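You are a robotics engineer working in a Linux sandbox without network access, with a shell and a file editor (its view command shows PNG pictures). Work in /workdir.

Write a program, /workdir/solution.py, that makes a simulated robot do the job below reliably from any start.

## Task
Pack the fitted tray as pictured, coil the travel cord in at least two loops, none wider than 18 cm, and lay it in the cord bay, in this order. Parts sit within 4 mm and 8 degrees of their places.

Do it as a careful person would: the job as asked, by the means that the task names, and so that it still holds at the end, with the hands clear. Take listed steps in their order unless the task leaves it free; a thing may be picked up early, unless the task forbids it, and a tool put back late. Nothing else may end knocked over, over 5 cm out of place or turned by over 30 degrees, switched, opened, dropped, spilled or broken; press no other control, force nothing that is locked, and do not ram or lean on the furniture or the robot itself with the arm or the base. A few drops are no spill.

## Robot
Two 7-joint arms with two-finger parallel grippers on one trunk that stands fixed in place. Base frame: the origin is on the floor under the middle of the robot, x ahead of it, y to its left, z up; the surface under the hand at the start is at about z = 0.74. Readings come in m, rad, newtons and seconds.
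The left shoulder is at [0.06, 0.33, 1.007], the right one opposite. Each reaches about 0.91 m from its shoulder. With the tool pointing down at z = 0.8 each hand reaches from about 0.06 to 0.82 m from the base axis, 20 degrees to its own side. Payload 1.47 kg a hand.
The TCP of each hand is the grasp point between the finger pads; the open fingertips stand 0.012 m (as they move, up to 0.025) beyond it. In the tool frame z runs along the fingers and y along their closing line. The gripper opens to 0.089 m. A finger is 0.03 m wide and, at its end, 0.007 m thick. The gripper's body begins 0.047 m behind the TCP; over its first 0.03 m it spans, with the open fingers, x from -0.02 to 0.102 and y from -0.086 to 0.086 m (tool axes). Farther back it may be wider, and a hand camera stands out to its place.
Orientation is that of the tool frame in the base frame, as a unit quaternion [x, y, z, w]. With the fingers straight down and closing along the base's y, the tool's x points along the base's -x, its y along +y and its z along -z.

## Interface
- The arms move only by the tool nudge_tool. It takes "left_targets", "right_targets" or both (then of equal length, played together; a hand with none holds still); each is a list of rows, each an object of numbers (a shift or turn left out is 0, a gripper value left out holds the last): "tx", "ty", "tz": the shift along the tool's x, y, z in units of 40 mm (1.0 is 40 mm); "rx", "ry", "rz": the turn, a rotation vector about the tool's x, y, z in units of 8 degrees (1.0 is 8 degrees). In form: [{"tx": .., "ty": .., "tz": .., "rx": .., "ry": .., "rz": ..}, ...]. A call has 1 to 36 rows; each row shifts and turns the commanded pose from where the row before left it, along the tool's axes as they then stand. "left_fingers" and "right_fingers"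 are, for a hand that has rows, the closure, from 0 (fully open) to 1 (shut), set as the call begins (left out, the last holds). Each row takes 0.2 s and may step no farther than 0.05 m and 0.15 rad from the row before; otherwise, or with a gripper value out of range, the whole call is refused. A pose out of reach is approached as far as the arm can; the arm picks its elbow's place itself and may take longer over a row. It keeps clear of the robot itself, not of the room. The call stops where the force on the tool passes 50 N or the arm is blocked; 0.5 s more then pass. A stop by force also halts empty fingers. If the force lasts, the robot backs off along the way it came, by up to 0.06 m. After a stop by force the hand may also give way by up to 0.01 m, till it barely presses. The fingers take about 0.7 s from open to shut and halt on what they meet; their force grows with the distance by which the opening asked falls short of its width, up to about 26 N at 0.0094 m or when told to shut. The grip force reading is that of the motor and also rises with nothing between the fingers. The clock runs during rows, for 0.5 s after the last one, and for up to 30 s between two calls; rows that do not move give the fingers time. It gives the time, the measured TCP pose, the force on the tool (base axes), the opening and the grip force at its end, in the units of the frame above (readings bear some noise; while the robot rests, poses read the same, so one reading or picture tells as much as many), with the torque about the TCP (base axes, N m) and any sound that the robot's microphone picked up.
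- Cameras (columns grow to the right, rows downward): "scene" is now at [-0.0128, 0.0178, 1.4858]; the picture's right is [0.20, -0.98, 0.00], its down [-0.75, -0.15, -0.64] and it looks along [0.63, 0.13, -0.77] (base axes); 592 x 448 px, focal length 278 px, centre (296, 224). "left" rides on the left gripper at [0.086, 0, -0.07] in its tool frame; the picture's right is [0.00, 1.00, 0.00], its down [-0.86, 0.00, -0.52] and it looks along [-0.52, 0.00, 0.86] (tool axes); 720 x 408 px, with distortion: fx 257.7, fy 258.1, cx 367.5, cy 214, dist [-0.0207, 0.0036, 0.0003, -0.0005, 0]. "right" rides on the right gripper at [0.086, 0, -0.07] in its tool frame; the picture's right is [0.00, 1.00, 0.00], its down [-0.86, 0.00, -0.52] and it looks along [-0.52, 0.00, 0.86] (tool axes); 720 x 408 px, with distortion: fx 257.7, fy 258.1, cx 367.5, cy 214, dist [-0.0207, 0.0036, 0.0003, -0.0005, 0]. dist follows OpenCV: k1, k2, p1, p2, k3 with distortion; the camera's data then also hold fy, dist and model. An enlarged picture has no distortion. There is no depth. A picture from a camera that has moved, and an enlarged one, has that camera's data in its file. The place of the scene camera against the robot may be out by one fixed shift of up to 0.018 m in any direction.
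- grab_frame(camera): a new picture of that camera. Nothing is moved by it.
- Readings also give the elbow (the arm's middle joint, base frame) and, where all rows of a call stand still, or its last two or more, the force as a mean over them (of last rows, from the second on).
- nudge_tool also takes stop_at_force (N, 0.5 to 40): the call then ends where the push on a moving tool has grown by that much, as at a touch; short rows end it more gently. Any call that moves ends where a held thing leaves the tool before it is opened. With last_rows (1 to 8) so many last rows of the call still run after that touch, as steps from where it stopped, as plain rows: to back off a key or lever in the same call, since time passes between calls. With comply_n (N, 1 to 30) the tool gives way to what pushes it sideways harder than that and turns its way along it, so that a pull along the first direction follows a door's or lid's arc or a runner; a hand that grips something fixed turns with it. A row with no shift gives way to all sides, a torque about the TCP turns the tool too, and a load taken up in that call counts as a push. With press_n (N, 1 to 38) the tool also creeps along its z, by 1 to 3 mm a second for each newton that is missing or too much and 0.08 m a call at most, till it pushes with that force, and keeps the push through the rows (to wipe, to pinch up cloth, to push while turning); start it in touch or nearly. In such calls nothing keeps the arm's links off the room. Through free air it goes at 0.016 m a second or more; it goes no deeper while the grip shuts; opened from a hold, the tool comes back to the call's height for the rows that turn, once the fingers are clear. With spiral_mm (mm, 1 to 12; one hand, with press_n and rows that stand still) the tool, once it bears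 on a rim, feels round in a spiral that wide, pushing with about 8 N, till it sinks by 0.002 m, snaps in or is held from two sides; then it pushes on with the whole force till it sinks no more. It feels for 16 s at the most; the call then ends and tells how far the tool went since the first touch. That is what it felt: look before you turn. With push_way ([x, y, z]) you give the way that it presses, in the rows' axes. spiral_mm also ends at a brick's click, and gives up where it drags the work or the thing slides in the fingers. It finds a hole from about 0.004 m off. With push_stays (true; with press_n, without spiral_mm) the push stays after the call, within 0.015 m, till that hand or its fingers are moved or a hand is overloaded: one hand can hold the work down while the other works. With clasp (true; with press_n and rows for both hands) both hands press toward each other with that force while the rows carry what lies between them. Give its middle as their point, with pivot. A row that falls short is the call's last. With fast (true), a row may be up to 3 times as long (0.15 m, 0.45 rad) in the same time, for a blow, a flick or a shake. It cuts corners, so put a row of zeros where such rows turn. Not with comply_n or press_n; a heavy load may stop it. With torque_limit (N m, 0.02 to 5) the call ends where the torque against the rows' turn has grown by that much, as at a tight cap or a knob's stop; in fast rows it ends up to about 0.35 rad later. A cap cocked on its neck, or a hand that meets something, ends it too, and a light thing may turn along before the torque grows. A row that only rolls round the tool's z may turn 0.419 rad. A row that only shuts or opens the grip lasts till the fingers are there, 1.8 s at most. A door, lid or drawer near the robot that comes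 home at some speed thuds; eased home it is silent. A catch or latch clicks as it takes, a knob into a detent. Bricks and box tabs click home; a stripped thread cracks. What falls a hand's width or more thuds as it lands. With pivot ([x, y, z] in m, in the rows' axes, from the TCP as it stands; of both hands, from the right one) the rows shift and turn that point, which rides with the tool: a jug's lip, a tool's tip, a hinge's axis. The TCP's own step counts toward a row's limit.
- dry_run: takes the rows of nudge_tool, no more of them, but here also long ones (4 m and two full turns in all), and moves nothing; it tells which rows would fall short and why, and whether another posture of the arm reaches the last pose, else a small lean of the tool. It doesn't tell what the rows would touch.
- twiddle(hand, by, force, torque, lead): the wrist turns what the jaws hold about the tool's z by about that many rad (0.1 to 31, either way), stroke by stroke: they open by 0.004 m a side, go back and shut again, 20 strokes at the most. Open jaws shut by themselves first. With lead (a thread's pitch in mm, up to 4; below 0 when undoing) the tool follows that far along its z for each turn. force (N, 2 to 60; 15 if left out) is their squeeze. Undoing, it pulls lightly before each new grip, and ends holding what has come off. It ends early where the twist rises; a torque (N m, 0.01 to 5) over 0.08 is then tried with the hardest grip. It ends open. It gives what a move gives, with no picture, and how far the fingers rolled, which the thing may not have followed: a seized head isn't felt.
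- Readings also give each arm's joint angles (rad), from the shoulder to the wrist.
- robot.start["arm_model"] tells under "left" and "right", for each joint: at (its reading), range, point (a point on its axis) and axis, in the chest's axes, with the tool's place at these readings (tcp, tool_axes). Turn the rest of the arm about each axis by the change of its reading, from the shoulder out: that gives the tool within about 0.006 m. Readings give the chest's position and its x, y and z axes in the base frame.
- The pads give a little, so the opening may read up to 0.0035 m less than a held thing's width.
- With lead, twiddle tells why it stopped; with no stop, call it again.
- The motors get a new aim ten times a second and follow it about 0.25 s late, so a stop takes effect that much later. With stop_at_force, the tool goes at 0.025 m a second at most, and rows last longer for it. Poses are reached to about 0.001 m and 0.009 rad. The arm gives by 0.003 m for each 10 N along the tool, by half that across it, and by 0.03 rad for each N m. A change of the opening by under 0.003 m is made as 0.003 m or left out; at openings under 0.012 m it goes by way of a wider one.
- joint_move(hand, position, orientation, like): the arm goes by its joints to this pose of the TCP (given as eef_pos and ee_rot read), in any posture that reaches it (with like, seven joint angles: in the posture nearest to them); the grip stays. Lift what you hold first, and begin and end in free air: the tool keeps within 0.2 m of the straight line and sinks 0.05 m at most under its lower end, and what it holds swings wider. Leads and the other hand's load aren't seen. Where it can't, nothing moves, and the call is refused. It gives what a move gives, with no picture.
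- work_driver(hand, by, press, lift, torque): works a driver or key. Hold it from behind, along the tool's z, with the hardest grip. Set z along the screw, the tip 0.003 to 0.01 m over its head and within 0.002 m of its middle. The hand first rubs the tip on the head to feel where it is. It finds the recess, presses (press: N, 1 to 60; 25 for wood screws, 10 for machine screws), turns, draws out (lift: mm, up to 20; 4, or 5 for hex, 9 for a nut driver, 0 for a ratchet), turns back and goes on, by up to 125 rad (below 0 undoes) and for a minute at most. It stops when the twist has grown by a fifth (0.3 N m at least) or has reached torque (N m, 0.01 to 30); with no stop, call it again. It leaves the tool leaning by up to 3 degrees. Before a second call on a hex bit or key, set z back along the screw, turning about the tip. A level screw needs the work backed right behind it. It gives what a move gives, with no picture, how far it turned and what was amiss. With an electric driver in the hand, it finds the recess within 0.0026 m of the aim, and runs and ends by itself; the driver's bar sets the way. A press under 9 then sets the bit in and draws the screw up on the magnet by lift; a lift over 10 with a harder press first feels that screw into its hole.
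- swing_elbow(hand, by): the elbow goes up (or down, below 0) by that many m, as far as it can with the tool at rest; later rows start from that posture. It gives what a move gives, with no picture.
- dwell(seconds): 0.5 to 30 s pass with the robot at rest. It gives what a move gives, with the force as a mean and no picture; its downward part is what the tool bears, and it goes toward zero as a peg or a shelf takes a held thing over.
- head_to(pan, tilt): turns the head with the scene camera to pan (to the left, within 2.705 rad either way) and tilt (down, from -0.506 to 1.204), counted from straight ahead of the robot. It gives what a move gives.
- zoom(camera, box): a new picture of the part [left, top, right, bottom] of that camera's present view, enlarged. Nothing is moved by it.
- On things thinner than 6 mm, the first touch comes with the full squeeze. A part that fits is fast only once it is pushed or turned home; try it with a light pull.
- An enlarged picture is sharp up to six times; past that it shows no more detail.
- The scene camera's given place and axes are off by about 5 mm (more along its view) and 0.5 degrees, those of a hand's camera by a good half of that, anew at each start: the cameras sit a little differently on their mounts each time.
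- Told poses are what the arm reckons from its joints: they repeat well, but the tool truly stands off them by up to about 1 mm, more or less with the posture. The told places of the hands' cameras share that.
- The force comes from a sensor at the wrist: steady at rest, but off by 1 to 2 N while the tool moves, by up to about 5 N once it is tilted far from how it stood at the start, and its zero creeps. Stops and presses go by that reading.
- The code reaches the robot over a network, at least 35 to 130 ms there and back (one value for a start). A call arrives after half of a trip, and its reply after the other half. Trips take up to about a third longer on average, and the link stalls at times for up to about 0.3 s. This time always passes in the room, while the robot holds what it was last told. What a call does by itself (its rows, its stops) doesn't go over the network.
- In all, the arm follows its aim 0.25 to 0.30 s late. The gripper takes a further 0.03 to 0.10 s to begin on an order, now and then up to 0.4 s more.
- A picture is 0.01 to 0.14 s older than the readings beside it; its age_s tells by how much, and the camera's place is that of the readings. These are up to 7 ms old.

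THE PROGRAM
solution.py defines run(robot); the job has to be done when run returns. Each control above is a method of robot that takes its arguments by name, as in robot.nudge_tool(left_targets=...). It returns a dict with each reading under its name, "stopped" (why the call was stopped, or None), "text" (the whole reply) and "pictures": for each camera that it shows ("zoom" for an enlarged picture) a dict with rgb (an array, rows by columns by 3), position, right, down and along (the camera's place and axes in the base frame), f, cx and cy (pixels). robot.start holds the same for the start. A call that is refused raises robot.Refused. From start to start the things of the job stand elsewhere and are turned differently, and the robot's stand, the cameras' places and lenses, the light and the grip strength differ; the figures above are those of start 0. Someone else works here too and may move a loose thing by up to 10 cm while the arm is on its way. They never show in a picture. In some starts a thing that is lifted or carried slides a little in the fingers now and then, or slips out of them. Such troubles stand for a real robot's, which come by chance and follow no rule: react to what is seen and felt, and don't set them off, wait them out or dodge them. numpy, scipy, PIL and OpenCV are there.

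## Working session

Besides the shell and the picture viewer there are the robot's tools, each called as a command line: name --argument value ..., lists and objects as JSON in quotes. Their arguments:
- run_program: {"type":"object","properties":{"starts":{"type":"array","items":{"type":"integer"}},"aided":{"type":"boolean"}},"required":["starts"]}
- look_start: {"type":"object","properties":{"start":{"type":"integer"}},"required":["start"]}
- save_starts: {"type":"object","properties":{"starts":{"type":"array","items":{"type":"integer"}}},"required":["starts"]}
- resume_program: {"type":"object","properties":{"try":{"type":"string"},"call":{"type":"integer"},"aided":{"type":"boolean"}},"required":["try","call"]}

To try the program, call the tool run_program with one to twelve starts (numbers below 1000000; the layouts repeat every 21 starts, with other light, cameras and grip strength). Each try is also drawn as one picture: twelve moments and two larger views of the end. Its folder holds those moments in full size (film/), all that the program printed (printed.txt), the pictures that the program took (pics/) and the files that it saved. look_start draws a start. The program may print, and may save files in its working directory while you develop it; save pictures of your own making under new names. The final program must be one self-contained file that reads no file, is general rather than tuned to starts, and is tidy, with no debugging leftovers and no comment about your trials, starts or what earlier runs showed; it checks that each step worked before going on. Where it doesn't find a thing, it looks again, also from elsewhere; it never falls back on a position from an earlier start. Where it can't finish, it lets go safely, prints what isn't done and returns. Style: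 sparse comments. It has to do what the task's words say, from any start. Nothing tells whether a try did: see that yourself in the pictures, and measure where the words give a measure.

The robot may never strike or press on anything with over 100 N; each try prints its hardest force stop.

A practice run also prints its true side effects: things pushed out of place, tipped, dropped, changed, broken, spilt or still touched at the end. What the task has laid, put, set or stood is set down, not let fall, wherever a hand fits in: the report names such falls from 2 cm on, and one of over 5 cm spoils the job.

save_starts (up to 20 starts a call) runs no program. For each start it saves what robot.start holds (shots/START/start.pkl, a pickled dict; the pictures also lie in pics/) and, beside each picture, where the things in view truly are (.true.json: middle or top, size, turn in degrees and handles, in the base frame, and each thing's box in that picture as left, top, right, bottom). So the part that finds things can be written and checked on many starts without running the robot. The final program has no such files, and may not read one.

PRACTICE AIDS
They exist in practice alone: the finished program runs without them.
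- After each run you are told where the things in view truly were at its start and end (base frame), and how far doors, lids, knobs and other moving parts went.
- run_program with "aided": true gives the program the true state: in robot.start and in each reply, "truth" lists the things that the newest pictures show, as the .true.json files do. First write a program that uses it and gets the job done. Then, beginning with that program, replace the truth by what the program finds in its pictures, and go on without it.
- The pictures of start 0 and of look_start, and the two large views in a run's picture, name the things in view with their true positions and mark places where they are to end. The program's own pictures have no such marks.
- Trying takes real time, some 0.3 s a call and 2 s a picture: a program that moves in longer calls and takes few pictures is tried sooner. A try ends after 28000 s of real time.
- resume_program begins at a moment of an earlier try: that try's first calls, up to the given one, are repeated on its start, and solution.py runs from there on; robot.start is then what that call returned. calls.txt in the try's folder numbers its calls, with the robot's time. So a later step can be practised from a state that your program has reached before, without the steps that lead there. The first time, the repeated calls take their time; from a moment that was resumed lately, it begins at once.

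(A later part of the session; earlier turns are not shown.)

```bash
cd /workdir; cat dev/src/00_head.py dev/src/10_arm.py dev/src/20_view.py
```

```text
"""Pack the fitted tray as its leaflet shows, then coil the travel cord into the cord bay."""
import collections
import itertools

import cv2
import numpy as np
from scipy.ndimage import gaussian_filter1d, maximum_filter1d
from scipy.optimize import least_squares
from scipy.spatial import cKDTree
from scipy.spatial.transform import Rotation as Rot

TABLE = 0.74
FLOOR = TABLE + 0.005
RIM = TABLE + 0.0288
UP = np.array([0.0, 0.0, 1.0])
FULL_GAP = 0.0889


class Trouble(Exception):
    """A step did not work out and may be tried again."""


def vec(*values):
    return np.array(values, float)


def unit(v):
    return v / (np.linalg.norm(v, axis=-1, keepdims=True) + 1e-12)


def turn(rotvec):
    return Rot.from_rotvec(rotvec).as_matrix()


def yawed(angle):
    return turn(np.multiply.outer(angle, UP))


def rotvec(R):
    return Rot.from_matrix(R).as_rotvec()


def heading(v):
    return np.arctan2(v[..., 1], v[..., 0])


def wrap(angle, period=2 * np.pi):
    return (angle + period / 2) % period - period / 2


def resample(line, step):
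    """Evenly spaced points along a line of points."""
    length = np.r_[0, np.linalg.norm(np.diff(line[:, :3], axis=0), axis=1).cumsum()]
    s = np.linspace(0, length[-1], int(length[-1] / step) + 2)
    return np.array([np.interp(s, length, column) for column in line.T]).T


def aim(yaw=0.0, pitch=0.0, roll=0.0):
    """Fingers down, tipped toward the heading yaw by pitch; at roll 0 the camera leads."""
    return Rot.from_euler("ZYZ", [yaw, -pitch, roll]).as_matrix() @ np.diag([1.0, -1.0, -1.0])


# ---------------------------------------------------------------- arms

def tip_depth(gap):
    """How far the fingertips stand beyond the TCP at this opening."""
    return np.sqrt(0.055 ** 2 - (gap / 2 - 0.009) ** 2) - 0.03004


class Chain:
    """Kinematics of one arm, for many postures at once."""

    def __init__(self, start, side):
        model = start["arm_model"][side]
        origin, axes = np.array(start["chest position"]), np.array(start["chest axes"])
        self.at = np.array(model["at"])
        self.low, self.high = np.array(model["range"]).T
        self.points = origin + np.array(model["point"]) @ axes
        self.axes = unit(np.array(model["axis"]) @ axes)
        self.tcp = origin + np.array(model["tcp"]) @ axes
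        self.tool = turn(rotvec((np.array(model["tool_axes"]) @ axes).T))
        self.cross = np.array([np.cross(np.eye(3), a) for a in self.axes])
        self.shoulder = self.points[0]

    def forward(self, q):
        q = np.atleast_2d(q)
        R, t = np.tile(np.eye(3), (len(q), 1, 1)), np.zeros((len(q), 3))
        points, axes = np.zeros((2, len(q), 7, 3))
        for i, K in enumerate(self.cross):
            points[:, i], axes[:, i] = R @ self.points[i] + t, R @ self.axes[i]
            d = (q[:, i] - self.at[i])[:, None, None]
            R = R @ (np.eye(3) + np.sin(d) * K + (1 - np.cos(d)) * (K @ K))
            t = points[:, i] - R @ self.points[i]
        return R @ self.tcp + t, R @ self.tool, points, axes

    def near_enough(self, p, R):
        """A quick test that leaves out poses far beyond the arm's reach."""
        return np.linalg.norm(p - 0.247 * R[:, :, 2] - self.shoulder, axis=1) < 0.73

    def inverse(self, p, R, q=None, steps=40, swivel=0.0):
        """Joint angles with the elbow high, and how far they miss the pose."""
        p, R = np.atleast_2d(p), np.reshape(R, (-1, 3, 3))
        if q is None:
            q = np.tile([0, 0.3, 0, 1.5, 0, 1.3, 0], (len(p), 1))
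            q[:, 0] = np.sign(self.axes[0, 2]) * heading(p - self.shoulder)
            _, Q, _, axes = self.forward(q)
            Q = turn(np.cross(Q[:, :, 2], R[:, :, 2])) @ Q
            sine = (np.cross(Q[:, :, 0], R[:, :, 0]) * R[:, :, 2]).sum(1) * (axes[:, 6, 2] * -1).round()
            q[:, 6] = np.arctan2(sine, (Q[:, :, 0] * R[:, :, 0]).sum(1))
        q = np.array(np.broadcast_to(q, (len(p), 7)))
        for i in range(steps):
            t, Q, points, axes = self.forward(q)
            miss = np.c_[p - t, 0.3 * rotvec(R @ Q.transpose(0, 2, 1))]
            Jt = np.concatenate([np.cross(axes, t[:, None] - points), 0.3 * axes], 2)
            J = Jt.transpose(0, 2, 1)
            wish = np.zeros_like(q)
            wish[:, 2] = 0.3 * (swivel - q[:, 2]) * (i < steps - 8)
            rest = miss[..., None] - J @ wish[..., None]
            step = wish + (Jt @ np.linalg.solve(J @ Jt + 4e-4 * np.eye(6), rest))[..., 0]
            step *= np.minimum(1, 0.4 / (np.abs(step).max(1, keepdims=True) + 1e-9))
            q = np.clip(q + step, self.low + 0.05, self.high - 0.05)
        return q, np.linalg.norm(miss, axis=1)


class Link:
    """The robot together with its newest readings."""

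    def __init__(self, robot):
        self.robot, self.reading = robot, dict(robot.start)

    def call(self, control, **arguments):
        try:
            reply = getattr(self.robot, control)(**arguments)
        except self.robot.Refused as refusal:
            raise Trouble(f"{control} was refused: {refusal}") from None
        self.reading.update(reply)
        return reply


class Hand:
    def __init__(self, link, side):
        self.link, self.side = link, side
        self.chain = Chain(link.reading, side)
        self.mount, self.tint = np.zeros(6), None

    def read(self, name):
        return np.array(self.link.reading[f"{self.side}_{name}"], float)

    @property
    def p(self):
        return self.read("eef_pos")

    @property
    def R(self):
        return Rot.from_quat(self.read("ee_rot")).as_matrix()

    @property
    def gap(self):
        return float(self.read("finger_gap"))

    def rows(self, poses, step=0.035):
        p, R, rows = self.p, self.R, []
        for q, Q in poses:
            spin = rotvec(R.T @ Q)
            n = max(1, int(np.ceil(max(np.linalg.norm(q - p) / step, np.linalg.norm(spin) / 0.135))))
            for i in range(n):
                values = np.r_[(q - p) @ R @ turn(spin * i / n) / 0.04, np.degrees(spin) / 8] / n
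                rows.append(dict(zip(("tx", "ty", "tz", "rx", "ry", "rz"), values.tolist())))
            p, R = q, Q
        return rows

    def follow(self, poses, step=0.035, **options):
        """Move through the poses; gives the reason if the move was stopped."""
        rows = self.rows(poses, step)
        for i in range(0, len(rows), 36):
            reply = self.link.call("nudge_tool", **{f"{self.side}_targets": rows[i:i + 36]}, **options)
            if reply["stopped"]:
                return reply["stopped"]
        return None

    def move(self, p, R=None, step=0.035, **options):
        return self.follow([(np.array(p, float), self.R if R is None else R)], step, **options)

    def jump(self, p, R, like=None):
        """Go to a pose in free air by the joints."""
        if like is None:
            q, miss = self.chain.inverse(p, R)
            if miss[0] > 0.002:
                raise Trouble("a pose is out of reach")
            like = q[0]
        reply = self.link.call("joint_move", hand=self.side, position=np.array(p, float).tolist(),
                               orientation=Rot.from_matrix(R).as_quat().tolist(), like=like.tolist())
        if reply["stopped"]:
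            raise Trouble(f"the {self.side} arm was stopped: {reply['stopped']}")

    def fingers(self, gap):
        closure = float(np.clip(1 - gap / FULL_GAP, 0, 1))
        self.link.call("nudge_tool", **{f"{self.side}_targets": [{}], f"{self.side}_fingers": closure})
        return self.gap

    def look(self, point=None, size=0.1):
        """An undistorted picture: the whole view, or enlarged round a point."""
        box = [0, 0, 720, 408]
        if point is not None:
            c = ((point - self.p) @ self.R - CAMERA_AT) @ CAMERA_AXES
            half = np.clip(129 * size / c[2], 34, 204) * vec(720 / 408, 1)
            middle = np.clip(vec(367, 214) + 258 * c[:2] / c[2], half, vec(720, 408) - half)
            box = np.r_[middle - half, middle + half].round().astype(int).tolist()
        picture = self.link.call("zoom", camera=self.side, box=box)["pictures"]["zoom"]
        return View(picture, self.p, self.gap, self.mount, self.tint)


# ---------------------------------------------------------------- pictures

CAMERA_AT = vec(0.086, 0, -0.07)
CAMERA_AXES = turn(rotvec(np.array([[0, 1, 0], [-0.8565, 0, -0.5161], [-0.5161, 0, 0.8565]]).T))


def box_points(x, y, z):
    return np.array(list(itertools.product(x, y, z)), float)


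def gripper_pieces(gap):
    """Convex pieces that cover the gripper, in tool axes."""
    tip, half = tip_depth(gap), gap / 2
    pieces = [box_points((-0.02, 0.03), (-0.06, 0.06), (-0.065, -0.047))]
    for sign in (-1, 1):
        pad = box_points((-0.016, 0.016), (half - 0.001, half + 0.008), (tip - 0.045, tip + 0.001))
        back = box_points((-0.016, 0.016), (half, half + 0.017), (tip - 0.045, tip - 0.02))
        lever = box_points((-0.016, 0.018), (0.005, half * 0.6 + 0.055), (-0.06, -0.05))
        pieces += [np.r_[pad, back] * [1, sign, 1], np.r_[back[::2], lever] * [1, sign, 1]]
    return pieces


class View:
    """A picture of a hand camera with its place; mount is that hand's correction."""

    def __init__(self, picture, tcp, gap, mount, tint=None):
        self.rgb = cv2.GaussianBlur(np.asarray(picture["rgb"], np.float32), (0, 0), 0.7)
        self.f, self.centre = picture["f"], vec(picture["cx"], picture["cy"]) - 0.5
        self.told = turn(rotvec(np.array([picture["right"], picture["down"], picture["along"]]).T))
        self.tcp, self.gap, self.tool = tcp, gap, self.told @ CAMERA_AXES.T
        self.tint, self.paints = tint, None
        self.place(mount)

    def place(self, mount):
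        self.p = self.tcp + self.tool @ CAMERA_AT + self.told @ mount[:3]
        self.axes = self.told @ turn(mount[3:])

    def project(self, X):
        c = (X - self.p) @ self.axes
        return self.centre + self.f * c[..., :2] / np.maximum(c[..., 2:], 1e-3)

    def scale(self, X):
        """Pixels per metre at this point."""
        return self.f / np.linalg.norm(X - self.p)

    def on_plane(self, uv, z):
        ray = np.concatenate([(uv - self.centre) / self.f, np.ones_like(uv[..., :1])], -1) @ self.axes.T
        return self.p + ray * (z - self.p[2]) / np.minimum(ray[..., 2:], -1e-3)

    def cover(self, pieces):
        mask = np.zeros(self.rgb.shape[:2], np.uint8)
        for piece in pieces:
            hull = cv2.convexHull(np.clip(self.project(piece), -2e4, 2e4).astype(np.float32))
            cv2.fillConvexPoly(mask, (hull * 8).round().astype(np.int32), 1, shift=3)
        return mask > 0

    def gripper(self):
        return self.cover([self.tcp + piece @ self.tool.T for piece in gripper_pieces(self.gap)])


def sample(image, uv, outside=np.nan):
    """Interpolated values of an image at any array of pixel places."""
    flat = np.asarray(uv, np.float32).reshape(-1, 2)
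    grid = np.r_[flat, np.zeros((-len(flat) % 1024, 2), np.float32)].reshape(-1, 1024, 2)
    values = cv2.remap(image, grid, None, cv2.INTER_LINEAR, borderMode=cv2.BORDER_CONSTANT,
                       borderValue=(outside,) * 4)
    return values.reshape(-1, *image.shape[2:])[:len(flat)].reshape(*uv.shape[:-1], *image.shape[2:])


def disc(radius):
    return cv2.getStructuringElement(cv2.MORPH_ELLIPSE, (2 * int(round(radius)) + 1,) * 2)


def viewpoint(eye, target, facing=0.0):
    """The tool pose at which its camera looks from eye at target, the picture's top toward facing."""
    along = unit(target - eye)
    right = unit(np.cross(along, yawed(facing)[:, 0] + 0.3 * UP))
    R = np.array([right, np.cross(along, right), along]).T @ CAMERA_AXES.T
    return eye - R @ CAMERA_AT, R
```

```bash
cd /workdir; cat dev/src/30_fit.py dev/src/35_tray.py dev/src/40_parts.py dev/src/45_find.py
```

```text
# ---------------------------------------------------------------- fitting models to edges

def find_edges(image, uv, normals, reach, falling=False):
    """Distance along each normal to the nearest clear edge (bright to dark if falling), else NaN."""
    steps = np.arange(-reach - 1, reach + 1.1, 0.5)
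    profile = sample(image, uv[:, None] + steps[:, None] * normals[:, None])
    slope = profile[:, :-2] - profile[:, 2:]
    slope = slope if falling else np.linalg.norm(slope, axis=2) / 1.7
    hidden, slope = np.isnan(slope).any(1), np.nan_to_num(slope)
    peaks = np.where((slope[:, 1:-1] >= slope[:, :-2]) & (slope[:, 1:-1] >= slope[:, 2:]), slope[:, 1:-1], 0)
    i = (np.sqrt(peaks.clip(0)) * np.exp(-0.5 * (steps[2:-2] / reach) ** 2)).argmax(1)
    a, b, c = (slope[np.arange(len(uv)), i + k] for k in range(3))
    offset = steps[i + 2] + 0.25 * np.clip((a - c) / (a - 2 * b + c - 1e-9), -1, 1)
    return np.where((peaks[np.arange(len(uv)), i] > 2) & ~hidden, offset, np.nan)


def settle(guess, spread, gather, reaches):
    """Robust fit; gather(x, reach) finds edges and gives their distances as a function of x.

    Gives the parameters and the share of the visible edge points that agree with them."""
    guess, spread = np.array(guess, float), np.array(spread, float)
    x, error = guess, np.zeros(0)
    for reach in reaches:
        distances = gather(x, reach)
        error = distances(x)
        J = np.array([distances(x + 1e-5 * e) - error for e in np.eye(len(x))]).T / 1e-5
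        found, step = ~np.isnan(error), np.zeros(len(x))
        J, r = J[found], error[found]
        for scale in np.geomspace(reach, max(0.5, reach / 6), 6):
            w = 0.3 / (1 + ((r + J @ step) / scale) ** 2) / max(1, reach / 3) ** 2
            step = -np.linalg.solve((J.T * w) @ J + np.diag(spread ** -2), J.T @ (w * r) + (x - guess) / spread ** 2)
        x = x + step
        error[found] += J @ step
    return x, (np.abs(error) < 1.2).sum() / max(len(error), 30)


def masked(view, pieces=()):
    """The picture with the gripper and these pieces blanked out."""
    image = view.rgb.copy()
    image[view.gripper() | view.cover(pieces)] = np.nan
    return image


# ---------------------------------------------------------------- the tray

TRAY_HALF = vec(0.125, 0.188)
RING_TOP = TABLE + 0.0175
RINGS = {"nozzle": (0.090, 0.150, 0.0282), "spray": (0.090, 0.028, 0.0167), "diffuser": (0.010, 0.048, 0.0427)}
RING_WALL = 0.0024


def tray_edges(eye, inner):
    """Points on the tray's level edges, and their bright-to-dark directions, in its own frame."""
    edges = []

    def line(a, b, z, way):
        points = np.linspace([*a, z], [*b, z], int(np.linalg.norm(np.subtract(a, b)) / 0.006))
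        edges.append(np.c_[points, np.tile([*way, 0], (len(points), 1))])

    for way in vec([1, 0], [-1, 0], [0, 1], [0, -1]):
        side = way[::-1] * (TRAY_HALF - 0.015)
        z = RIM if inner or eye[:2] @ way < np.abs(way) @ TRAY_HALF else TABLE
        line(way * TRAY_HALF - side, way * TRAY_HALF + side, z, way)
        if inner:
            middle, side = vec(0.090, 0.085) + way * [0.0211, 0.0242], way[::-1] * 0.017
            line(middle - side, middle + side, RING_TOP, way)
    if inner:
        for sign in (-1, 1):
            line((0.0452 + sign * 0.0018, -0.17), (0.0452 + sign * 0.0018, -0.02), RIM, (sign, 0))
            line((-0.045, -0.0102 + sign * 0.0018), (0.035, -0.0102 + sign * 0.0018), RIM, (0, sign))
        for x, y, radius in RINGS.values():
            ways = yawed(np.arange(0, 2 * np.pi, 0.005 / radius))[:, :, 0]
            edges.append(np.c_[vec(x, y, RING_TOP) + radius * ways, -ways])
            edges.append(np.c_[vec(x, y, RING_TOP) + (radius + RING_WALL) * ways, ways])
    return np.split(np.concatenate(edges), 2, axis=1)


def from_tray(tray, points):
    return points @ yawed(tray[2]).T + [tray[0], tray[1], 0]


def to_tray(tray, points):
    return (points - [tray[0], tray[1], 0]) @ yawed(tray[2])


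def warmth(image):
    return np.log((image[..., 0] + 4) / (image[..., 2] + 4))


def spot_tray(view):
    """Rough pose (x, y, yaw) of the warm rectangle on the cool table, or None."""
    step = 0.004
    image = warmth(masked(view))
    middle = view.on_plane(view.centre, TABLE) * [1, 1, 0]
    grid = np.mgrid[-100:101, -125:126, 0:1][..., 0].transpose(1, 2, 0) * step + UP * (TABLE + 0.015)
    a, b = np.round(2 * TRAY_HALF / step / 2).astype(int)
    best = (0.08, None)
    for yaw in np.radians(np.arange(-20, 21, 4)):
        points = middle + grid @ yawed(yaw).T
        flat = sample(image, view.project(points))
        known = np.isfinite(flat).astype(np.float32)

        def mean(top, bottom, left, right):
            kernel = np.zeros((2 * a + 13, 2 * b + 13), np.float32)
            kernel[top:bottom, left:right] = 1
            total, count = (cv2.filter2D(m, -1, kernel, borderType=cv2.BORDER_CONSTANT)
                            for m in (np.nan_to_num(flat), known))
            return np.where(count > 0.25 * kernel.sum(), total / (count + 1), np.nan)

        steps = [mean(6, 12, 6, -6) - mean(0, 6, 6, -6), mean(6, -6, 6, 12) - mean(6, -6, 0, 6),
                 mean(6, -6, -12, -6) - mean(6, -6, -6, None)]
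        score = np.nan_to_num(np.prod(np.clip(steps, 0, None), 0) ** (1 / 3))
        i = np.unravel_index(score.argmax(), score.shape)
        if score[i] > best[0]:
            best = (score[i], vec(*points[i][:2], yaw))
    return best[1]


def fit_tray(views, tray, hidden=(), hands=None, reaches=(9, 5, 3, 2, 1.5)):
    """The tray's pose from its edges; with hands (one for each view) their camera mounts are fitted too."""
    images = [masked(view, hidden) for view in views]
    owners = list(dict.fromkeys(hands or []))

    def mount(x):
        for view, hand in zip(views, hands or []):
            view.place(x[3 + 6 * owners.index(hand):][:6])

    def gather(x, reach):
        mount(x)
        marks = []
        for view, image in zip(views, images):
            image = image[..., 0].copy() if reach < 4 else 100 * warmth(image)
            points, ways = tray_edges(to_tray(x, view.p), reach < 4)
            uv, out, on = (view.project(from_tray(x, points + 1e-4 * d)) for d in (0, ways, np.cross(ways, UP)))
            normals = unit(on - uv)[:, ::-1] * [1, -1]
            normals *= np.sign((normals * (out - uv)).sum(1))[:, None]
            seen = np.isfinite(sample(image, uv))
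            uv, normals = uv[seen], normals[seen]
            offsets = find_edges(image, uv, normals, reach * max(1, view.scale(from_tray(x, UP * RIM)) / 800), True)
            marks.append((points[seen], uv + offsets[:, None] * normals, normals))

        def distances(y):
            mount(y)
            return np.concatenate([((view.project(from_tray(y, points)) - uv) * normals).sum(1)
                                   for view, (points, uv, normals) in zip(views, marks)])
        return distances

    x, share = settle(np.concatenate([tray] + [hand.mount for hand in owners]),
                      [0.02, 0.02, 0.05] + [0.004, 0.004, 0.005, 0.006, 0.006, 0.006] * len(owners), gather, reaches)
    mount(x)
    for i, hand in enumerate(owners):
        hand.mount = x[3 + 6 * i:][:6]
    return x[:3], share


# ---------------------------------------------------------------- the parts

def loft(levels, a, b=None, power=2.0, corners=40):
    """Convex pieces between rounded sections along z, from millimetres."""
    angle = np.arange(corners) * 2 * np.pi / corners
    circle = np.c_[np.cos(angle), np.sin(angle)]
    sections = [np.c_[np.sign(circle) * np.abs(circle) ** (2 / e) * [x, y], np.full(corners, z)] / 1000
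                for z, x, y, e in np.broadcast(levels, a, a if b is None else b, power)]
    return [np.r_[low, high] for low, high in zip(sections, sections[1:])]


def laid(pieces, way, at=(0, 0, 0)):
    """The same pieces with their z along a level direction."""
    axes = np.array([np.cross(UP, way), UP, way])
    return [piece @ axes + at for piece in pieces]


HANDLE_WAY = yawed(np.radians(-101.3))[:, 0]
SHAPES = {
    "diffuser": loft([0, 13, 18, 28.5, 36.5, 56], [40, 40, 37, 29.2, 25.5, 25.5]),
    "nozzle": loft([0, 15.5, 27.7, 35.6, 44.4, 54], [25.5, 25.5, 27.2, 27.6, 28, 28],
                   [25.5, 25.5, 20, 15.5, 10.4, 7.5], [2, 2, 2.3, 2.55, 2.7, 3]),
    "adapter": loft([0, 38.5], 19, 16, 12) + loft([38.5, 40], [19, 17.8], [16, 14.8], 12),
    "spray": loft([0, 49.3], 14) + loft([49.3, 58], 10.3) + loft([58, 69.7], 5.6),
    "cap": loft([0, 22.6, 24], [14, 14, 12.55]),
    "brush": laid(loft([-75, -71, 7], [5, 8, 8]) + loft([7, 73], 15.7), vec(1, 0, 0), 0.0155 * UP),
    "dryer": laid(loft([0, 3, 10, 20, 32, 60, 80, 100, 120, 140, 162],
                       [8.5, 16.8, 24, 29.9, 34.5, 36.6, 33.6, 28.9, 25.1, 21.9, 20.7]), vec(1, 0, 0))
    + laid(loft([25, 52, 100, 119, 120, 136], [16.8, 17.8, 16.4, 13.1, 6.5, 5], [14, 14.8, 13.9, 12.7, 7.9, 4], 2.8),
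           HANDLE_WAY, (0.054, 0, 0)),
    "plug": laid(loft([-34, -15.3, -13, 10.6, 13.3, 17.9], [5.4, 6.9, 9.6, 13.4, 16.9, 16.3],
                      [5.2, 7, 7.8, 9, 9, 9]), vec(1, 0, 0)),
}


def frame(p, R):
    T = np.eye(4)
    T[:3, :3], T[:3, 3] = R, p
    return T


def moved(T, points):
    return points @ T[:3, :3].T + T[:3, 3]


def placed(name, T):
    return [moved(T, piece) for piece in SHAPES[name]]


def outline(view, pieces, step):
    """Points that make up the silhouette of the pieces, and its outward normals in the picture."""
    hulls = []
    for piece in pieces:
        uv = view.project(piece)
        ring = cv2.convexHull(uv.astype(np.float32), returnPoints=False)[:, 0]
        ring = np.r_[ring, ring[0]]
        sides = np.diff(uv[ring], axis=0)
        normals = unit(sides)[:, ::-1] * [1, -1]
        hulls.append((piece[ring], np.r_[0, np.linalg.norm(sides, axis=1).cumsum()], normals,
                      (uv[ring[1:]] * normals).sum(1)))
    points, ways = [], []
    for corners, length, normals, _ in hulls:
        s = np.arange(step / 2, length[-1], max(step, length[-1] / 400))
        points.append(np.array([np.interp(s, length, c) for c in corners.T]).T)
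        ways.append(normals[np.searchsorted(length, s) - 1])
    points, ways = np.concatenate(points), np.concatenate(ways)
    beyond = view.project(points) + 0.6 * ways
    free = np.all([(beyond @ normals.T - level).max(1) > 0 for _, _, normals, level in hulls], 0)
    return points[free], ways[free]


def fit_shape(name, T, views, spread, reaches, about=None, hidden=(), above=0):
    """The pose near T at which the shape's silhouette meets the edges, and the share that does.

    spread: how far it may shift (m) and turn (rad) along the axes of the frame about; reaches in mm."""
    about = frame(T[:3, 3], np.eye(3)) if about is None else about
    free = np.flatnonzero(spread)
    images = [masked(view, hidden) for view in views]
    inside = np.linalg.solve(about, T)

    def pose(x):
        change = np.zeros(6)
        change[free] = x
        return about @ frame(change[:3], turn(change[3:])) @ inside

    def gather(x, reach):
        marks, now = [], pose(x)
        for view, image in zip(views, images):
            scale = view.scale(now[:3, 3]) / 1000
            points, normals = outline(view, placed(name, now), max(2.5, 2 * scale))
            seen = np.isfinite(sample(image, view.project(points))[:, 0]) & (points[:, 2] > above)
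            if seen.sum() > 5:
                uv, normals = view.project(points[seen]), normals[seen]
                offsets = find_edges(image, uv, normals, max(1.5, reach * scale))
                marks.append((view, moved(np.linalg.inv(now), points[seen]), uv + offsets[:, None] * normals,
                              normals / max(scale, 0.7)))
        return lambda y: np.concatenate([np.zeros(0)] + [
            ((view.project(moved(pose(y), points)) - uv) * normals).sum(1) for view, points, uv, normals in marks])

    x, share = settle(np.zeros(len(free)), np.array(spread)[free], gather, reaches)
    return pose(x), share


# ---------------------------------------------------------------- finding the parts

# Logarithmic brightness, red/green and blue/green against the table, then the spread of each.
PAINTS = {
    "table": (-0.15, 0.0, 0.0, 0.3, 0.02, 0.02),
    "tray": (-0.15, 0.17, -0.22, 0.4, 0.03, 0.04),
    "grey": (-0.7, 0.06, -0.02, 0.3, 0.025, 0.02),
    "white": (0.0, 0.1, -0.07, 0.35, 0.028, 0.025),
    "black": (-1.7, 0.06, -0.04, 0.45, 0.08, 0.07),
    "pink": (-0.3, 0.5, 0.08, 0.45, 0.17, 0.07),
    "wood": (-0.7, 0.31, -0.32, 0.45, 0.07, 0.11),
    "blue": (-0.7, -0.26, 0.36, 0.4, 0.11, 0.12),
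}
COATS = {
    "diffuser": ["black grey"] * 3 + ["black"] * 2,
    "nozzle": ["grey"] * 4 + ["grey black"],
    "adapter": ["white grey", "white"],
    "spray": ["pink white", "white", "white"],
    "cap": ["pink"] * 2,
    "brush": ["wood", "wood", "wood black"],
    "dryer": ["blue black"] * 3 + ["blue"] * 5 + ["blue black"] * 7,
    "plug": ["black"] * 5,
}
# The turn after which a part looks the same again; round parts have none.
PERIODS = {"nozzle": np.pi, "adapter": np.pi, "brush": 2 * np.pi, "dryer": 2 * np.pi, "plug": 2 * np.pi}


def tones(image):
    r, g, b = np.moveaxis(np.log(image + 6), -1, 0)
    return np.stack([(r + g + b) / 3, r - g, b - g], -1)


def table_tint(views, tray):
    """The colour of the table in one camera's pictures, taken round the front of the tray."""
    spots = from_tray(tray, box_points(np.arange(-0.3, 0.1, 0.01), np.arange(-0.35, 0.35, 0.01), [TABLE]))
    spots = spots[(np.abs(to_tray(tray, spots)[:, :2]) > TRAY_HALF + 0.04).any(1)]
    return np.nanmedian(np.concatenate([tones(sample(masked(view), view.project(spots))) for view in views]), 0)


def paints(view):
    """How likely each pixel shows each paint; NaN on the gripper."""
    if view.paints is None:
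        tone = tones(view.rgb) - view.tint.astype(np.float32)
        free = ~view.gripper()
        ground = [tone[..., 0][free & (np.abs(tone[..., 1:] - PAINTS[name][1:3]).max(2) < 0.04)] - brighter
                  for name, brighter in (("table", 0), ("tray", 0.12))]
        tone[..., 0] -= np.percentile(np.concatenate(ground + [np.zeros(200)]), 70)
        fits = {name: (1 + (((tone - p[:3]) / p[3:]) ** 2).sum(2) / 8) ** -5.5 / p[3:].prod()
                for name, p in zip(PAINTS, np.float32(list(PAINTS.values())))}
        total = np.where(free, sum(fits.values()) + 3, np.nan)
        view.paints = {name: fit / total for name, fit in fits.items()}
    return view.paints


def coat(view, names):
    return sum(paints(view)[name] for name in names.split())


def average(values, axis=None, default=0.0):
    """Mean of the known values, drawn toward the default where there are hardly any."""
    return (np.nansum(values, axis) + 0.5 * default) / (np.isfinite(values).sum(axis) + 0.5)


def likeness(name, T, views):
    """How well the colours inside the silhouette suit the part, in the worse half of the views."""
    rates = []
    for view in views:
        best = np.full(view.rgb.shape[:2], -1, np.float32)
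        for piece, names in zip(placed(name, T), COATS[name]):
            mask = view.cover([piece.mean(0) + 0.9 * (piece - piece.mean(0))])
            best[mask] = np.maximum(best[mask], coat(view, names)[mask])
        if (best >= 0).sum() > 80:
            rates.append(best[best >= 0].mean())
    return np.mean(sorted(rates)[:len(rates) // 2 + 1]) if rates else 0.0


def guesses(name, views, spots, postures, count=4):
    """Likely poses of a part that lies in one of the postures at one of the spots, by colour alone."""
    inner, outer, images = [], [], []
    for piece, names in zip(SHAPES[name], COATS[name]):
        way = piece[2::10] - piece.mean(0)
        inner.append(piece.mean(0) + 0.7 * way)
        outer.append(piece[2::10] + 0.008 * unit(way))
        images.append([coat(view, names) for view in views])

    def rate(points, pictures):
        return average(np.array([sample(image, view.project(points)) for view, image in zip(views, pictures)]), 0, 0.3)

    core = len(inner) // 2
    rated = []
    for posture in postures:
        turned = frame(moved(posture, inner[core].mean(0)) * [-1, -1, 0], np.eye(3)) @ posture
        rough = rate(spots[:, None] + moved(turned, inner[core][::3]), images[core]).mean(1)
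        near = spots[np.argsort(-rough)[:min(2500, (rough > 0.35).sum() + 1)], None]
        score = np.mean([rate(near + moved(turned, a), pictures).mean(1) ** 2
                         - 0.6 * rate(near + moved(turned, b), pictures).mean(1) ** 2
                         for a, b, pictures in zip(inner, outer, images)], 0)
        rated += [(score[i], near[i, 0], turned) for i in np.argsort(-score)[:150]]
    picks = []
    for _, spot, turned in sorted(rated, key=lambda entry: -entry[0]):
        alike = [np.abs(turned[:2, :2] - other[:2, :2]).max() for at, other in picks if np.abs(spot - at).max() < 0.025]
        if len(picks) < count and len(alike) < 2 and min(alike, default=1) > 0.6:
            picks.append((spot, turned))
    return [frame(spot, np.eye(3)) @ turned for spot, turned in picks]


def best_fit(name, starts, views, spread, reaches, **options):
    """The best pose reached from several starts, and its score from 0 to 1."""
    fits = [fit_shape(name, T, views, spread, reaches, **options) for T in starts]
    return max([(T, share * likeness(name, T, views)) for T, share in fits], key=lambda fit: fit[1])


def find(name, views, spots):
    """The best pose of a part that rests at one of the spots, and its score."""
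    rest = frame(0.042 * UP, turn([0.24, 0.14, 0])) if name == "dryer" else frame(0.009 * UP * (name == "plug"), np.eye(3))
    yaws = np.arange(0, PERIODS.get(name, 0.1), np.pi / 8 if name in ("nozzle", "adapter") else np.pi / 16)
    spread = vec(0.01, 0.01, 0, 0, 0, 0.3 * (name in PERIODS))
    starts = guesses(name, views, spots, [frame(0, yawed(yaw)) @ rest for yaw in yaws], 6 if name in PERIODS else 4)
    T, _ = best_fit(name, starts, views, spread, (7, 5, 3, 2))
    twists = {"nozzle": (0, -0.3, 0.3), "adapter": (0, np.pi / 2)}.get(name, (0,))
    for _ in range(2):
        starts = [frame(T[:3, 3] + shift, yawed(twist) @ T[:3, :3])
                  for twist in twists for shift in box_points((-0.002, 0.002), (-0.002, 0.002), [0])]
        T, score = best_fit(name, starts + [T], views, spread, (4, 2.5, 1.5, 1.5))
    return T, score
```

```bash
cd /workdir; cat dev/src/50_room.py dev/src/55_move.py dev/src/57_look.py
```

```text
# ---------------------------------------------------------------- what stands in the way

CELL = 0.004
CORNER = vec(-0.3, -0.9)
CELLS = np.mgrid[0:400, 0:420, 0:1][..., 0].transpose(1, 2, 0) * CELL + [*CORNER, TABLE]
TALL = 2.0
TRAY_BLOCKS = [  # x from, x to, y from, y to and height in mm, in the tray's frame
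    (-125, 125, -188, 188, 5), (-125, -121, -188, 188, 29), (121, 125, -188, 188, 29), (-125, 125, -188, -184, 29),
    (-125, 125, 184, 188, 29), (43, 47, -188, -8, 29), (-55, 47, -12, -8, 29), (-35, 55, 3, 93, 18),
    (62, 118, 9, 180, 18), (71, 99, -37, -17, 24), (63, 106, -177, -105, 24), (21, 38, 109, 171, 43),
    (-33, -17, 98, 180, 43), (-118, -112, 125, 155, 43), (-98, -53, 30, 54, 43)]


def stamp(heights, pieces):
    """Raise a height map to the tops of these convex pieces."""
    for piece in pieces:
        hull = cv2.convexHull(((piece[:, :2] - CORNER)[:, ::-1] / CELL * 8).round().astype(np.int32))
        layer = cv2.fillConvexPoly(np.zeros_like(heights), hull, float(piece[:, 2].max()), shift=3)
        np.maximum(heights, layer, out=heights)
    return heights


def hand_points(gap):
    """Points on the fingers, and on the rest of the hand, in tool axes."""
    tip, half, across = tip_depth(gap), gap / 2, np.linspace(-0.014, 0.014, 5)
    fingers = np.r_[box_points(across, (half, half + 0.007), (tip, tip - 0.008, tip - 0.016)),
                    box_points(across, (half, half + 0.007, half + 0.014), np.arange(tip - 0.024, -0.035, -0.008))]
    body = np.concatenate([
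        box_points((-0.018, 0, 0.018), np.linspace(0, 0.6 * half + 0.055, 5), (-0.047, -0.07)),
        box_points((0.04, 0.06, 0.08, 0.1), (0.01, 0.028), (-0.047, -0.07, -0.09)),
        (0.042 * yawed(np.linspace(0, np.pi, 7))[:, None, :, 0] - np.outer(np.arange(0.08, 0.2, 0.022), UP)).reshape(-1, 3)])
    return [np.r_[points, points * [1, -1, 1]] for points in (fingers, body)]


class Relief:
    """A height map that tells how far things stay above it."""

    def __init__(self, heights):
        self.maps = {0: heights}

    def at(self, points, radius=0):
        if radius not in self.maps:
            self.maps[radius] = cv2.dilate(self.maps[0], disc(radius / CELL))
        i = np.clip(((points[..., :2] - CORNER) / CELL).round().astype(int), 0, np.array(CELLS.shape[:2]) - 1)
        return self.maps[radius][i[..., 0], i[..., 1]]

    def above(self, p, R, points, radius):
        points = p[..., None, :] + points @ np.swapaxes(R, -1, -2)
        return (points[..., 2] - self.at(points, radius)).min(-1)

    def hand(self, p, R, gap, radius):
        fingers, body = hand_points(gap)
        return np.minimum(self.above(p, R, fingers, radius), self.above(p, R, body, radius + 0.008) - 0.004)

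    def arm(self, joints):
        elbow, wrist = joints[:, 3:4], np.concatenate([joints[:, 5:], (joints[:, 3:4] + joints[:, 5:6]) / 2], 1)
        return np.min([(points[..., 2] - self.at(points, r)).min(1) - r for points, r in ((elbow, 0.09), (wrist, 0.06))], 0)


class Room:
    """The tray, the parts, and a height map of everything else."""

    def __init__(self):
        self.tray, self.parts = None, {}
        self.seen = np.full(CELLS.shape[:2], TABLE, np.float32)
        self.walls = np.zeros(CELLS.shape[:2], bool)

    def carve(self, views, where):
        """Keep standing only what hides the bare table in all of these views."""
        bare = [cv2.GaussianBlur(coat(view, "table"), (0, 0), 0.7) for view in views]
        cells = np.argwhere(where & (CELLS[..., 0] > self.tray[0] - 0.36) & ~self.walls & ~self.on_tray(CELLS, 0.006))
        for z in np.r_[np.arange(TABLE, 0.83, 0.005), np.arange(0.83, 1.0, 0.015), TALL]:
            points = CELLS[tuple(cells.T)] + (min(z, 1.0) - TABLE) * UP
            values = np.array([sample(image, view.project(points)) for view, image in zip(views, bare)])
            free = (values > 0.7).any(0)
            known = free | (np.isfinite(values).sum(0) >= 2) | (z > TABLE)
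            self.seen[tuple(cells[known].T)] = z
            cells = cells[known & ~free]
            if not len(cells):
                break

    def on_tray(self, points, margin=0.0):
        return (np.abs(to_tray(self.tray, points)[..., :2]) < TRAY_HALF + margin).all(-1)

    def find_walls(self):
        x, y, _ = np.moveaxis(CELLS - [*self.tray[:2], 0], -1, 0)
        tall = self.seen == TALL
        left = (tall[np.abs(x[:, 0] - 0.1) < 0.15].mean(0) > 0.85) & (y[0] > 0.3)
        back = (tall[:, np.abs(y[0] + 0.35) < 0.12].mean(1) > 0.85) & (x[:, 0] > 0.2)
        self.walls = (left.cumsum() > 0) | (back.cumsum() > 0)[:, None]

    def forget(self, name):
        """Take a known part out of the height map; its own shape stands for it."""
        if name in self.parts:
            footprint = stamp(np.zeros_like(self.seen), placed(name, self.parts[name]))
            self.seen[cv2.dilate(footprint, disc(8 if name == "dryer" else 3)) > 0] = TABLE

    def relief(self, without=None):
        heights = self.seen.copy()
        if self.tray is None:
            return Relief(heights)
        tall, run = heights == TALL, np.zeros_like(heights)
        for i in range(1, len(run)):
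            run[i] = (run[i - 1] + CELL) * (heights[i] > TABLE + 0.05)
        behind = np.abs(CELLS[..., 1] - self.tray[1]) < 0.25
        leaning = TABLE + np.maximum(0.015 + 1.2 * run, 0.1 * ~behind)  # leaflets lean back
        heights[tall] = leaning[tall]
        heights[self.walls] = TALL
        stamp(heights, [from_tray(self.tray, box_points(b[:2], b[2:4], b[4:]) / 1000) + TABLE * UP for b in TRAY_BLOCKS])
        for name, T in self.parts.items():
            if name != without:
                stamp(heights, placed(name, T))
        return Relief(heights)


# ---------------------------------------------------------------- moving about

SAFE = 0.04


def outward(hand, p):
    return unit((p - hand.chain.shoulder) * [1, 1, 0])


class Bench:
    """Both arms in the room."""

    def __init__(self, robot):
        self.link, self.room = Link(robot), Room()
        self.hands = self.left, self.right = Hand(self.link, "left"), Hand(self.link, "right")

    def aloft(self, hand, relief, p, R, extra, q=None):
        """A pose well clear of everything that is reached from this one in a straight line."""
        gap, up = hand.gap, max(0, SAFE + extra - relief.hand(p, R, hand.gap, 0.024))
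        spots = np.array([p + min(up, 0.3) * UP - pull * outward(hand, p) for pull in (0, 0.02, 0.04, 0.07, 0.1, 0.15, 0.2)])
        angles, miss = hand.chain.inverse(spots, np.tile(R, (len(spots), 1, 1)), q, swivel=0 if q is None else q[2])
        for spot, q in zip(spots[miss < 0.001], angles[miss < 0.001]):
            line = relief.hand(np.linspace(p, spot, 12), R, gap, 0.004)
            if line.min() >= min(line[0], 0.01) - 0.001 and relief.hand(spot, R, gap, 0.024) > SAFE - 0.005:
                return spot, q
        return None

    def travel(self, hand, p, R):
        """Take the empty hand to a pose, over everything in between."""
        if np.linalg.norm(hand.p - p) < 0.004 and np.linalg.norm(rotvec(hand.R.T @ R)) < 0.03:
            return
        relief, now = self.room.relief(), hand.read("joint angles")
        for extra in (0, 0.03, 0.07, 0.12, 0.2):
            start, goal = self.aloft(hand, relief, hand.p, hand.R, extra, now), self.aloft(hand, relief, p, R, extra)
            if start is None or goal is None:
                continue
            tcp, tool, joints, _ = hand.chain.forward(np.linspace(start[1], goal[1], 20))
            if relief.hand(tcp, tool, hand.gap, 0.016).min() > SAFE - 0.015 and relief.arm(joints).min() > 0:
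                if np.linalg.norm(start[0] - hand.p) > 0.002:
                    hand.move(start[0])
                hand.jump(goal[0], R, goal[1])
                if np.linalg.norm(goal[0] - p) > 0.002 and hand.move(p, R):
                    raise Trouble(f"the {hand.side} hand was held up on its way")
                return
        raise Trouble(f"there is no clear way for the {hand.side} hand")

    def park(self, hand):
        side = 0.28 if hand is self.left else -0.45
        self.travel(hand, vec(0.33, side, 1.08), aim())

    def go(self, hand, p, R):
        """Travel with the other arm out of the way."""
        self.park(self.left if hand is self.right else self.right)
        try:
            self.travel(hand, p, R)
        except Trouble as why:
            log("via park:", why)  #D
            self.park(hand)
            self.travel(hand, p, R)

    def glance(self, hand, eye, target, facing, size=None):
        """A picture of the target from about there, or None if the hand cannot get there."""
        relief = self.room.relief()
        tries = [viewpoint(eye - pull * outward(hand, eye), target, np.radians(facing + more))
                 for pull in (0, 0.03, 0.06, 0.1, 0.15, 0.2) for more in (0, 30, -30)]
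        p, R = map(np.array, zip(*tries))
        q, miss = hand.chain.inverse(p, R)
        fine = (miss < 0.001) & (relief.hand(p, R, hand.gap, 0.024) > SAFE) & (relief.arm(hand.chain.forward(q)[2]) > 0)
        for i in np.flatnonzero(fine)[:2]:
            try:
                self.go(hand, p[i], R[i])
                return hand.look() if size is None else hand.look(target, size)
            except Trouble as why:
                log("glance:", why)  #D
        return None

    def tour(self, hand, centre, stops, size=None):
        """Pictures from several stops: (eye, target) from the centre, and the heading faced."""
        centre = vec(centre[0], centre[1], TABLE)
        views = [self.glance(hand, centre + eye, centre + [*target, 0], facing, size) for eye, target, facing in stops]
        views = [view for view in views if view is not None]
        if not views:
            raise Trouble(f"the {hand.side} hand cannot get a view")
        return views


# ---------------------------------------------------------------- surveying the table

ORDER = ["diffuser", "nozzle", "adapter", "spray", "cap", "brush", "dryer"]
LEFT_TRAY = [((-0.06, 0.05, 0.27), (-0.02, 0.02), -100), ((-0.06, -0.06, 0.27), (-0.02, -0.02), 70)]
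LEFT_SIDE = [((-0.05, 0.2, 0.3), (0.05, 0.35), 30), ((0.1, 0.25, 0.3), (0.08, 0.35), 20)]
RIGHT_TRAY = [((-0.06, -0.05, 0.27), (-0.02, -0.02), 100), ((-0.1, -0.02, 0.3), (-0.05, -0.02), 0),
              ((-0.08, -0.12, 0.3), (-0.03, -0.1), -70)]
RIGHT_SIDE = [((-0.06, -0.25, 0.35), (-0.02, -0.33), -70), ((-0.18, -0.37, 0.33), (-0.16, -0.37), 0),
              ((0.14, -0.34, 0.33), (0.16, -0.34), 0), ((-0.02, -0.55, 0.35), (0.0, -0.42), 90)]
FRONT = [((-0.22, -0.1, 0.33), (-0.22, -0.05), 80), ((-0.25, 0.06, 0.33), (-0.22, 0.1), 80)]
ROUND = [((-0.08, 0.07, 0.24), (0, 0), -20), ((-0.08, -0.09, 0.24), (0, 0), 25)]
FOUND = 0.44


class Surveyor(Bench):
    """Knows where things are."""

    def survey(self):
        room = self.room
        self.park(self.right)
        for eye in ((0.55, 0.09, 1.17), (0.52, -0.02, 1.2), (0.45, 0.2, 1.2), (0.6, 0.12, 1.12)):
            first = self.glance(self.left, vec(*eye), vec(eye[0] + 0.03, eye[1], TABLE), 0)
            tray = spot_tray(first) if first else None
            if tray is not None:
                break
        else:
            raise Trouble("the tray is nowhere to be seen")
        tray, _ = fit_tray([first], tray)
        left = [first] + self.tour(self.left, tray, LEFT_TRAY)
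        beside = self.tour(self.left, tray, LEFT_SIDE)
        right = self.tour(self.right, tray, RIGHT_TRAY)
        loose = self.tour(self.right, tray, RIGHT_SIDE)
        views = left + beside + right + loose
        hands = [self.left] * len(left + beside) + [self.right] * len(right + loose)
        room.tray, share = fit_tray(views, tray, hands=hands)
        log("tray", room.tray, round(share, 2))  #D
        for hand in self.hands:
            own = [view for view, owner in zip(views, hands) if owner is hand]
            hand.tint = table_tint(own, room.tray)
            for view in own:
                view.tint = hand.tint
        room.carve(views, ~room.walls)
        room.find_walls()
        for name in ORDER:
            self.search(name, beside if name == "dryer" else loose)
            room.forget(name)

    def spots(self, views):
        """Where something might rest within these views."""
        spots = box_points(np.arange(0.25, 1.05, 0.005), np.arange(-0.7, 0.6, 0.005), [TABLE])
        inside = [np.abs(view.project(spots) / view.rgb.shape[1::-1] - 0.5).max(1) < 0.48 for view in views]
        spots = spots[(np.sum(inside, 0) >= min(2, len(views))) & (Relief(self.room.walls * TALL).at(spots) == 0)]
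        spots[self.room.on_tray(spots), 2] = FLOOR
        return spots

    def search(self, name, views):
        """Look for a part anywhere in these views."""
        spots = self.spots(views)
        for other, T in self.room.parts.items():
            if other != name:
                spots = spots[np.linalg.norm(spots[:, :2] - T[:2, 3], axis=1) > 0.02]
        T, score = find(name, views, spots) if len(spots) else (None, 0)
        log("search", name, None if T is None else T[:3, 3], round(score, 2))  #D
        self.room.parts.pop(name, None)
        if score > FOUND:
            self.room.parts[name] = T
        return score > FOUND

    def others(self, name):
        return [piece for other, T in self.room.parts.items() if other != name for piece in placed(other, T)]

    def confirm(self, name, views, enough=0.35):
        """Fit a part anew near where it was last seen."""
        if name not in self.room.parts:
            return False
        T = self.room.parts[name]
        spread = vec(0.004, 0.004, 0, 0, 0, 0.1 * (name in PERIODS))
        above = RING_TOP if np.linalg.norm((T - self.place(name))[:2, 3]) < 0.01 else 0
        starts = [frame(shift, np.eye(3)) @ T for shift in np.r_[[vec(0, 0, 0)], box_points((-0.003, 0.003), (-0.003, 0.003), [0])]]
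        fit, score = best_fit(name, starts, views, spread, (4, 2.5, 1.5, 1.5), above=above)
        log("confirm", name, (fit - T)[:3, 3] * 1000, round(np.degrees(rotvec(fit[:3, :3] @ T[:3, :3].T)[2]), 1), round(score, 2))  #D
        if score > enough:
            self.room.parts[name] = fit
        return score > enough

    def place(self, name):
        """The pose in which a part belongs."""
        x, y, z, yaw = PLACES[name]
        T = frame(from_tray(self.room.tray, vec(x, y, TABLE + z)), yawed(self.room.tray[2] + np.radians(yaw)))
        if name == "cap" and "spray" in self.room.parts:
            T[:2, 3] = self.room.parts["spray"][:2, 3]
        return T

    def refit_tray(self, views, hidden):
        tray, share = fit_tray(views, self.room.tray, hidden, reaches=(3.9, 3, 2, 1.5))
        log("refit tray", (tray - self.room.tray) * 1000, round(share, 2))  #D
        if share > 0.55:
            self.room.tray = tray

    def beside_tray(self, points):
        return to_tray(self.room.tray, points)[..., 1] < -TRAY_HALF[1]

    def review_loose(self):
        """Look again at everything to the right of the tray."""
        room = self.room
        views = self.tour(self.right, room.tray, RIGHT_SIDE)
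        room.carve(views, self.beside_tray(CELLS))
        for name in [name for name, T in room.parts.items() if self.beside_tray(T[:3, 3])]:
            if self.confirm(name, views, FOUND) or self.search(name, views):
                room.forget(name)

    def locate(self, name):
        """The present pose of a part, from new pictures."""
        room = self.room
        if name in room.parts and self.beside_tray(room.parts[name][:3, 3]):
            self.review_loose()
        elif name in room.parts:
            middle = moved(room.parts[name], np.concatenate(SHAPES[name]).mean(0))
            on_tray = room.on_tray(middle)
            hand = self.left if middle[1] > room.tray[1] else self.right
            views = self.tour(hand, middle, ROUND, 0.25) if on_tray or middle[1] < room.tray[1] + 0.2 else self.tour(hand, room.tray, LEFT_SIDE)
            if on_tray:
                self.refit_tray(views, self.others(None))
            if not self.confirm(name, views):
                self.search(name, views)
        for hand, stops in ((self.right, RIGHT_TRAY), (self.right, RIGHT_SIDE), (self.left, LEFT_SIDE), (self.right, FRONT)):
            if name not in room.parts and self.search(name, self.tour(hand, room.tray, stops)):
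                room.forget(name)
        if name not in room.parts:
            raise Trouble(f"the {name} is nowhere to be seen")
        return room.parts[name]
```

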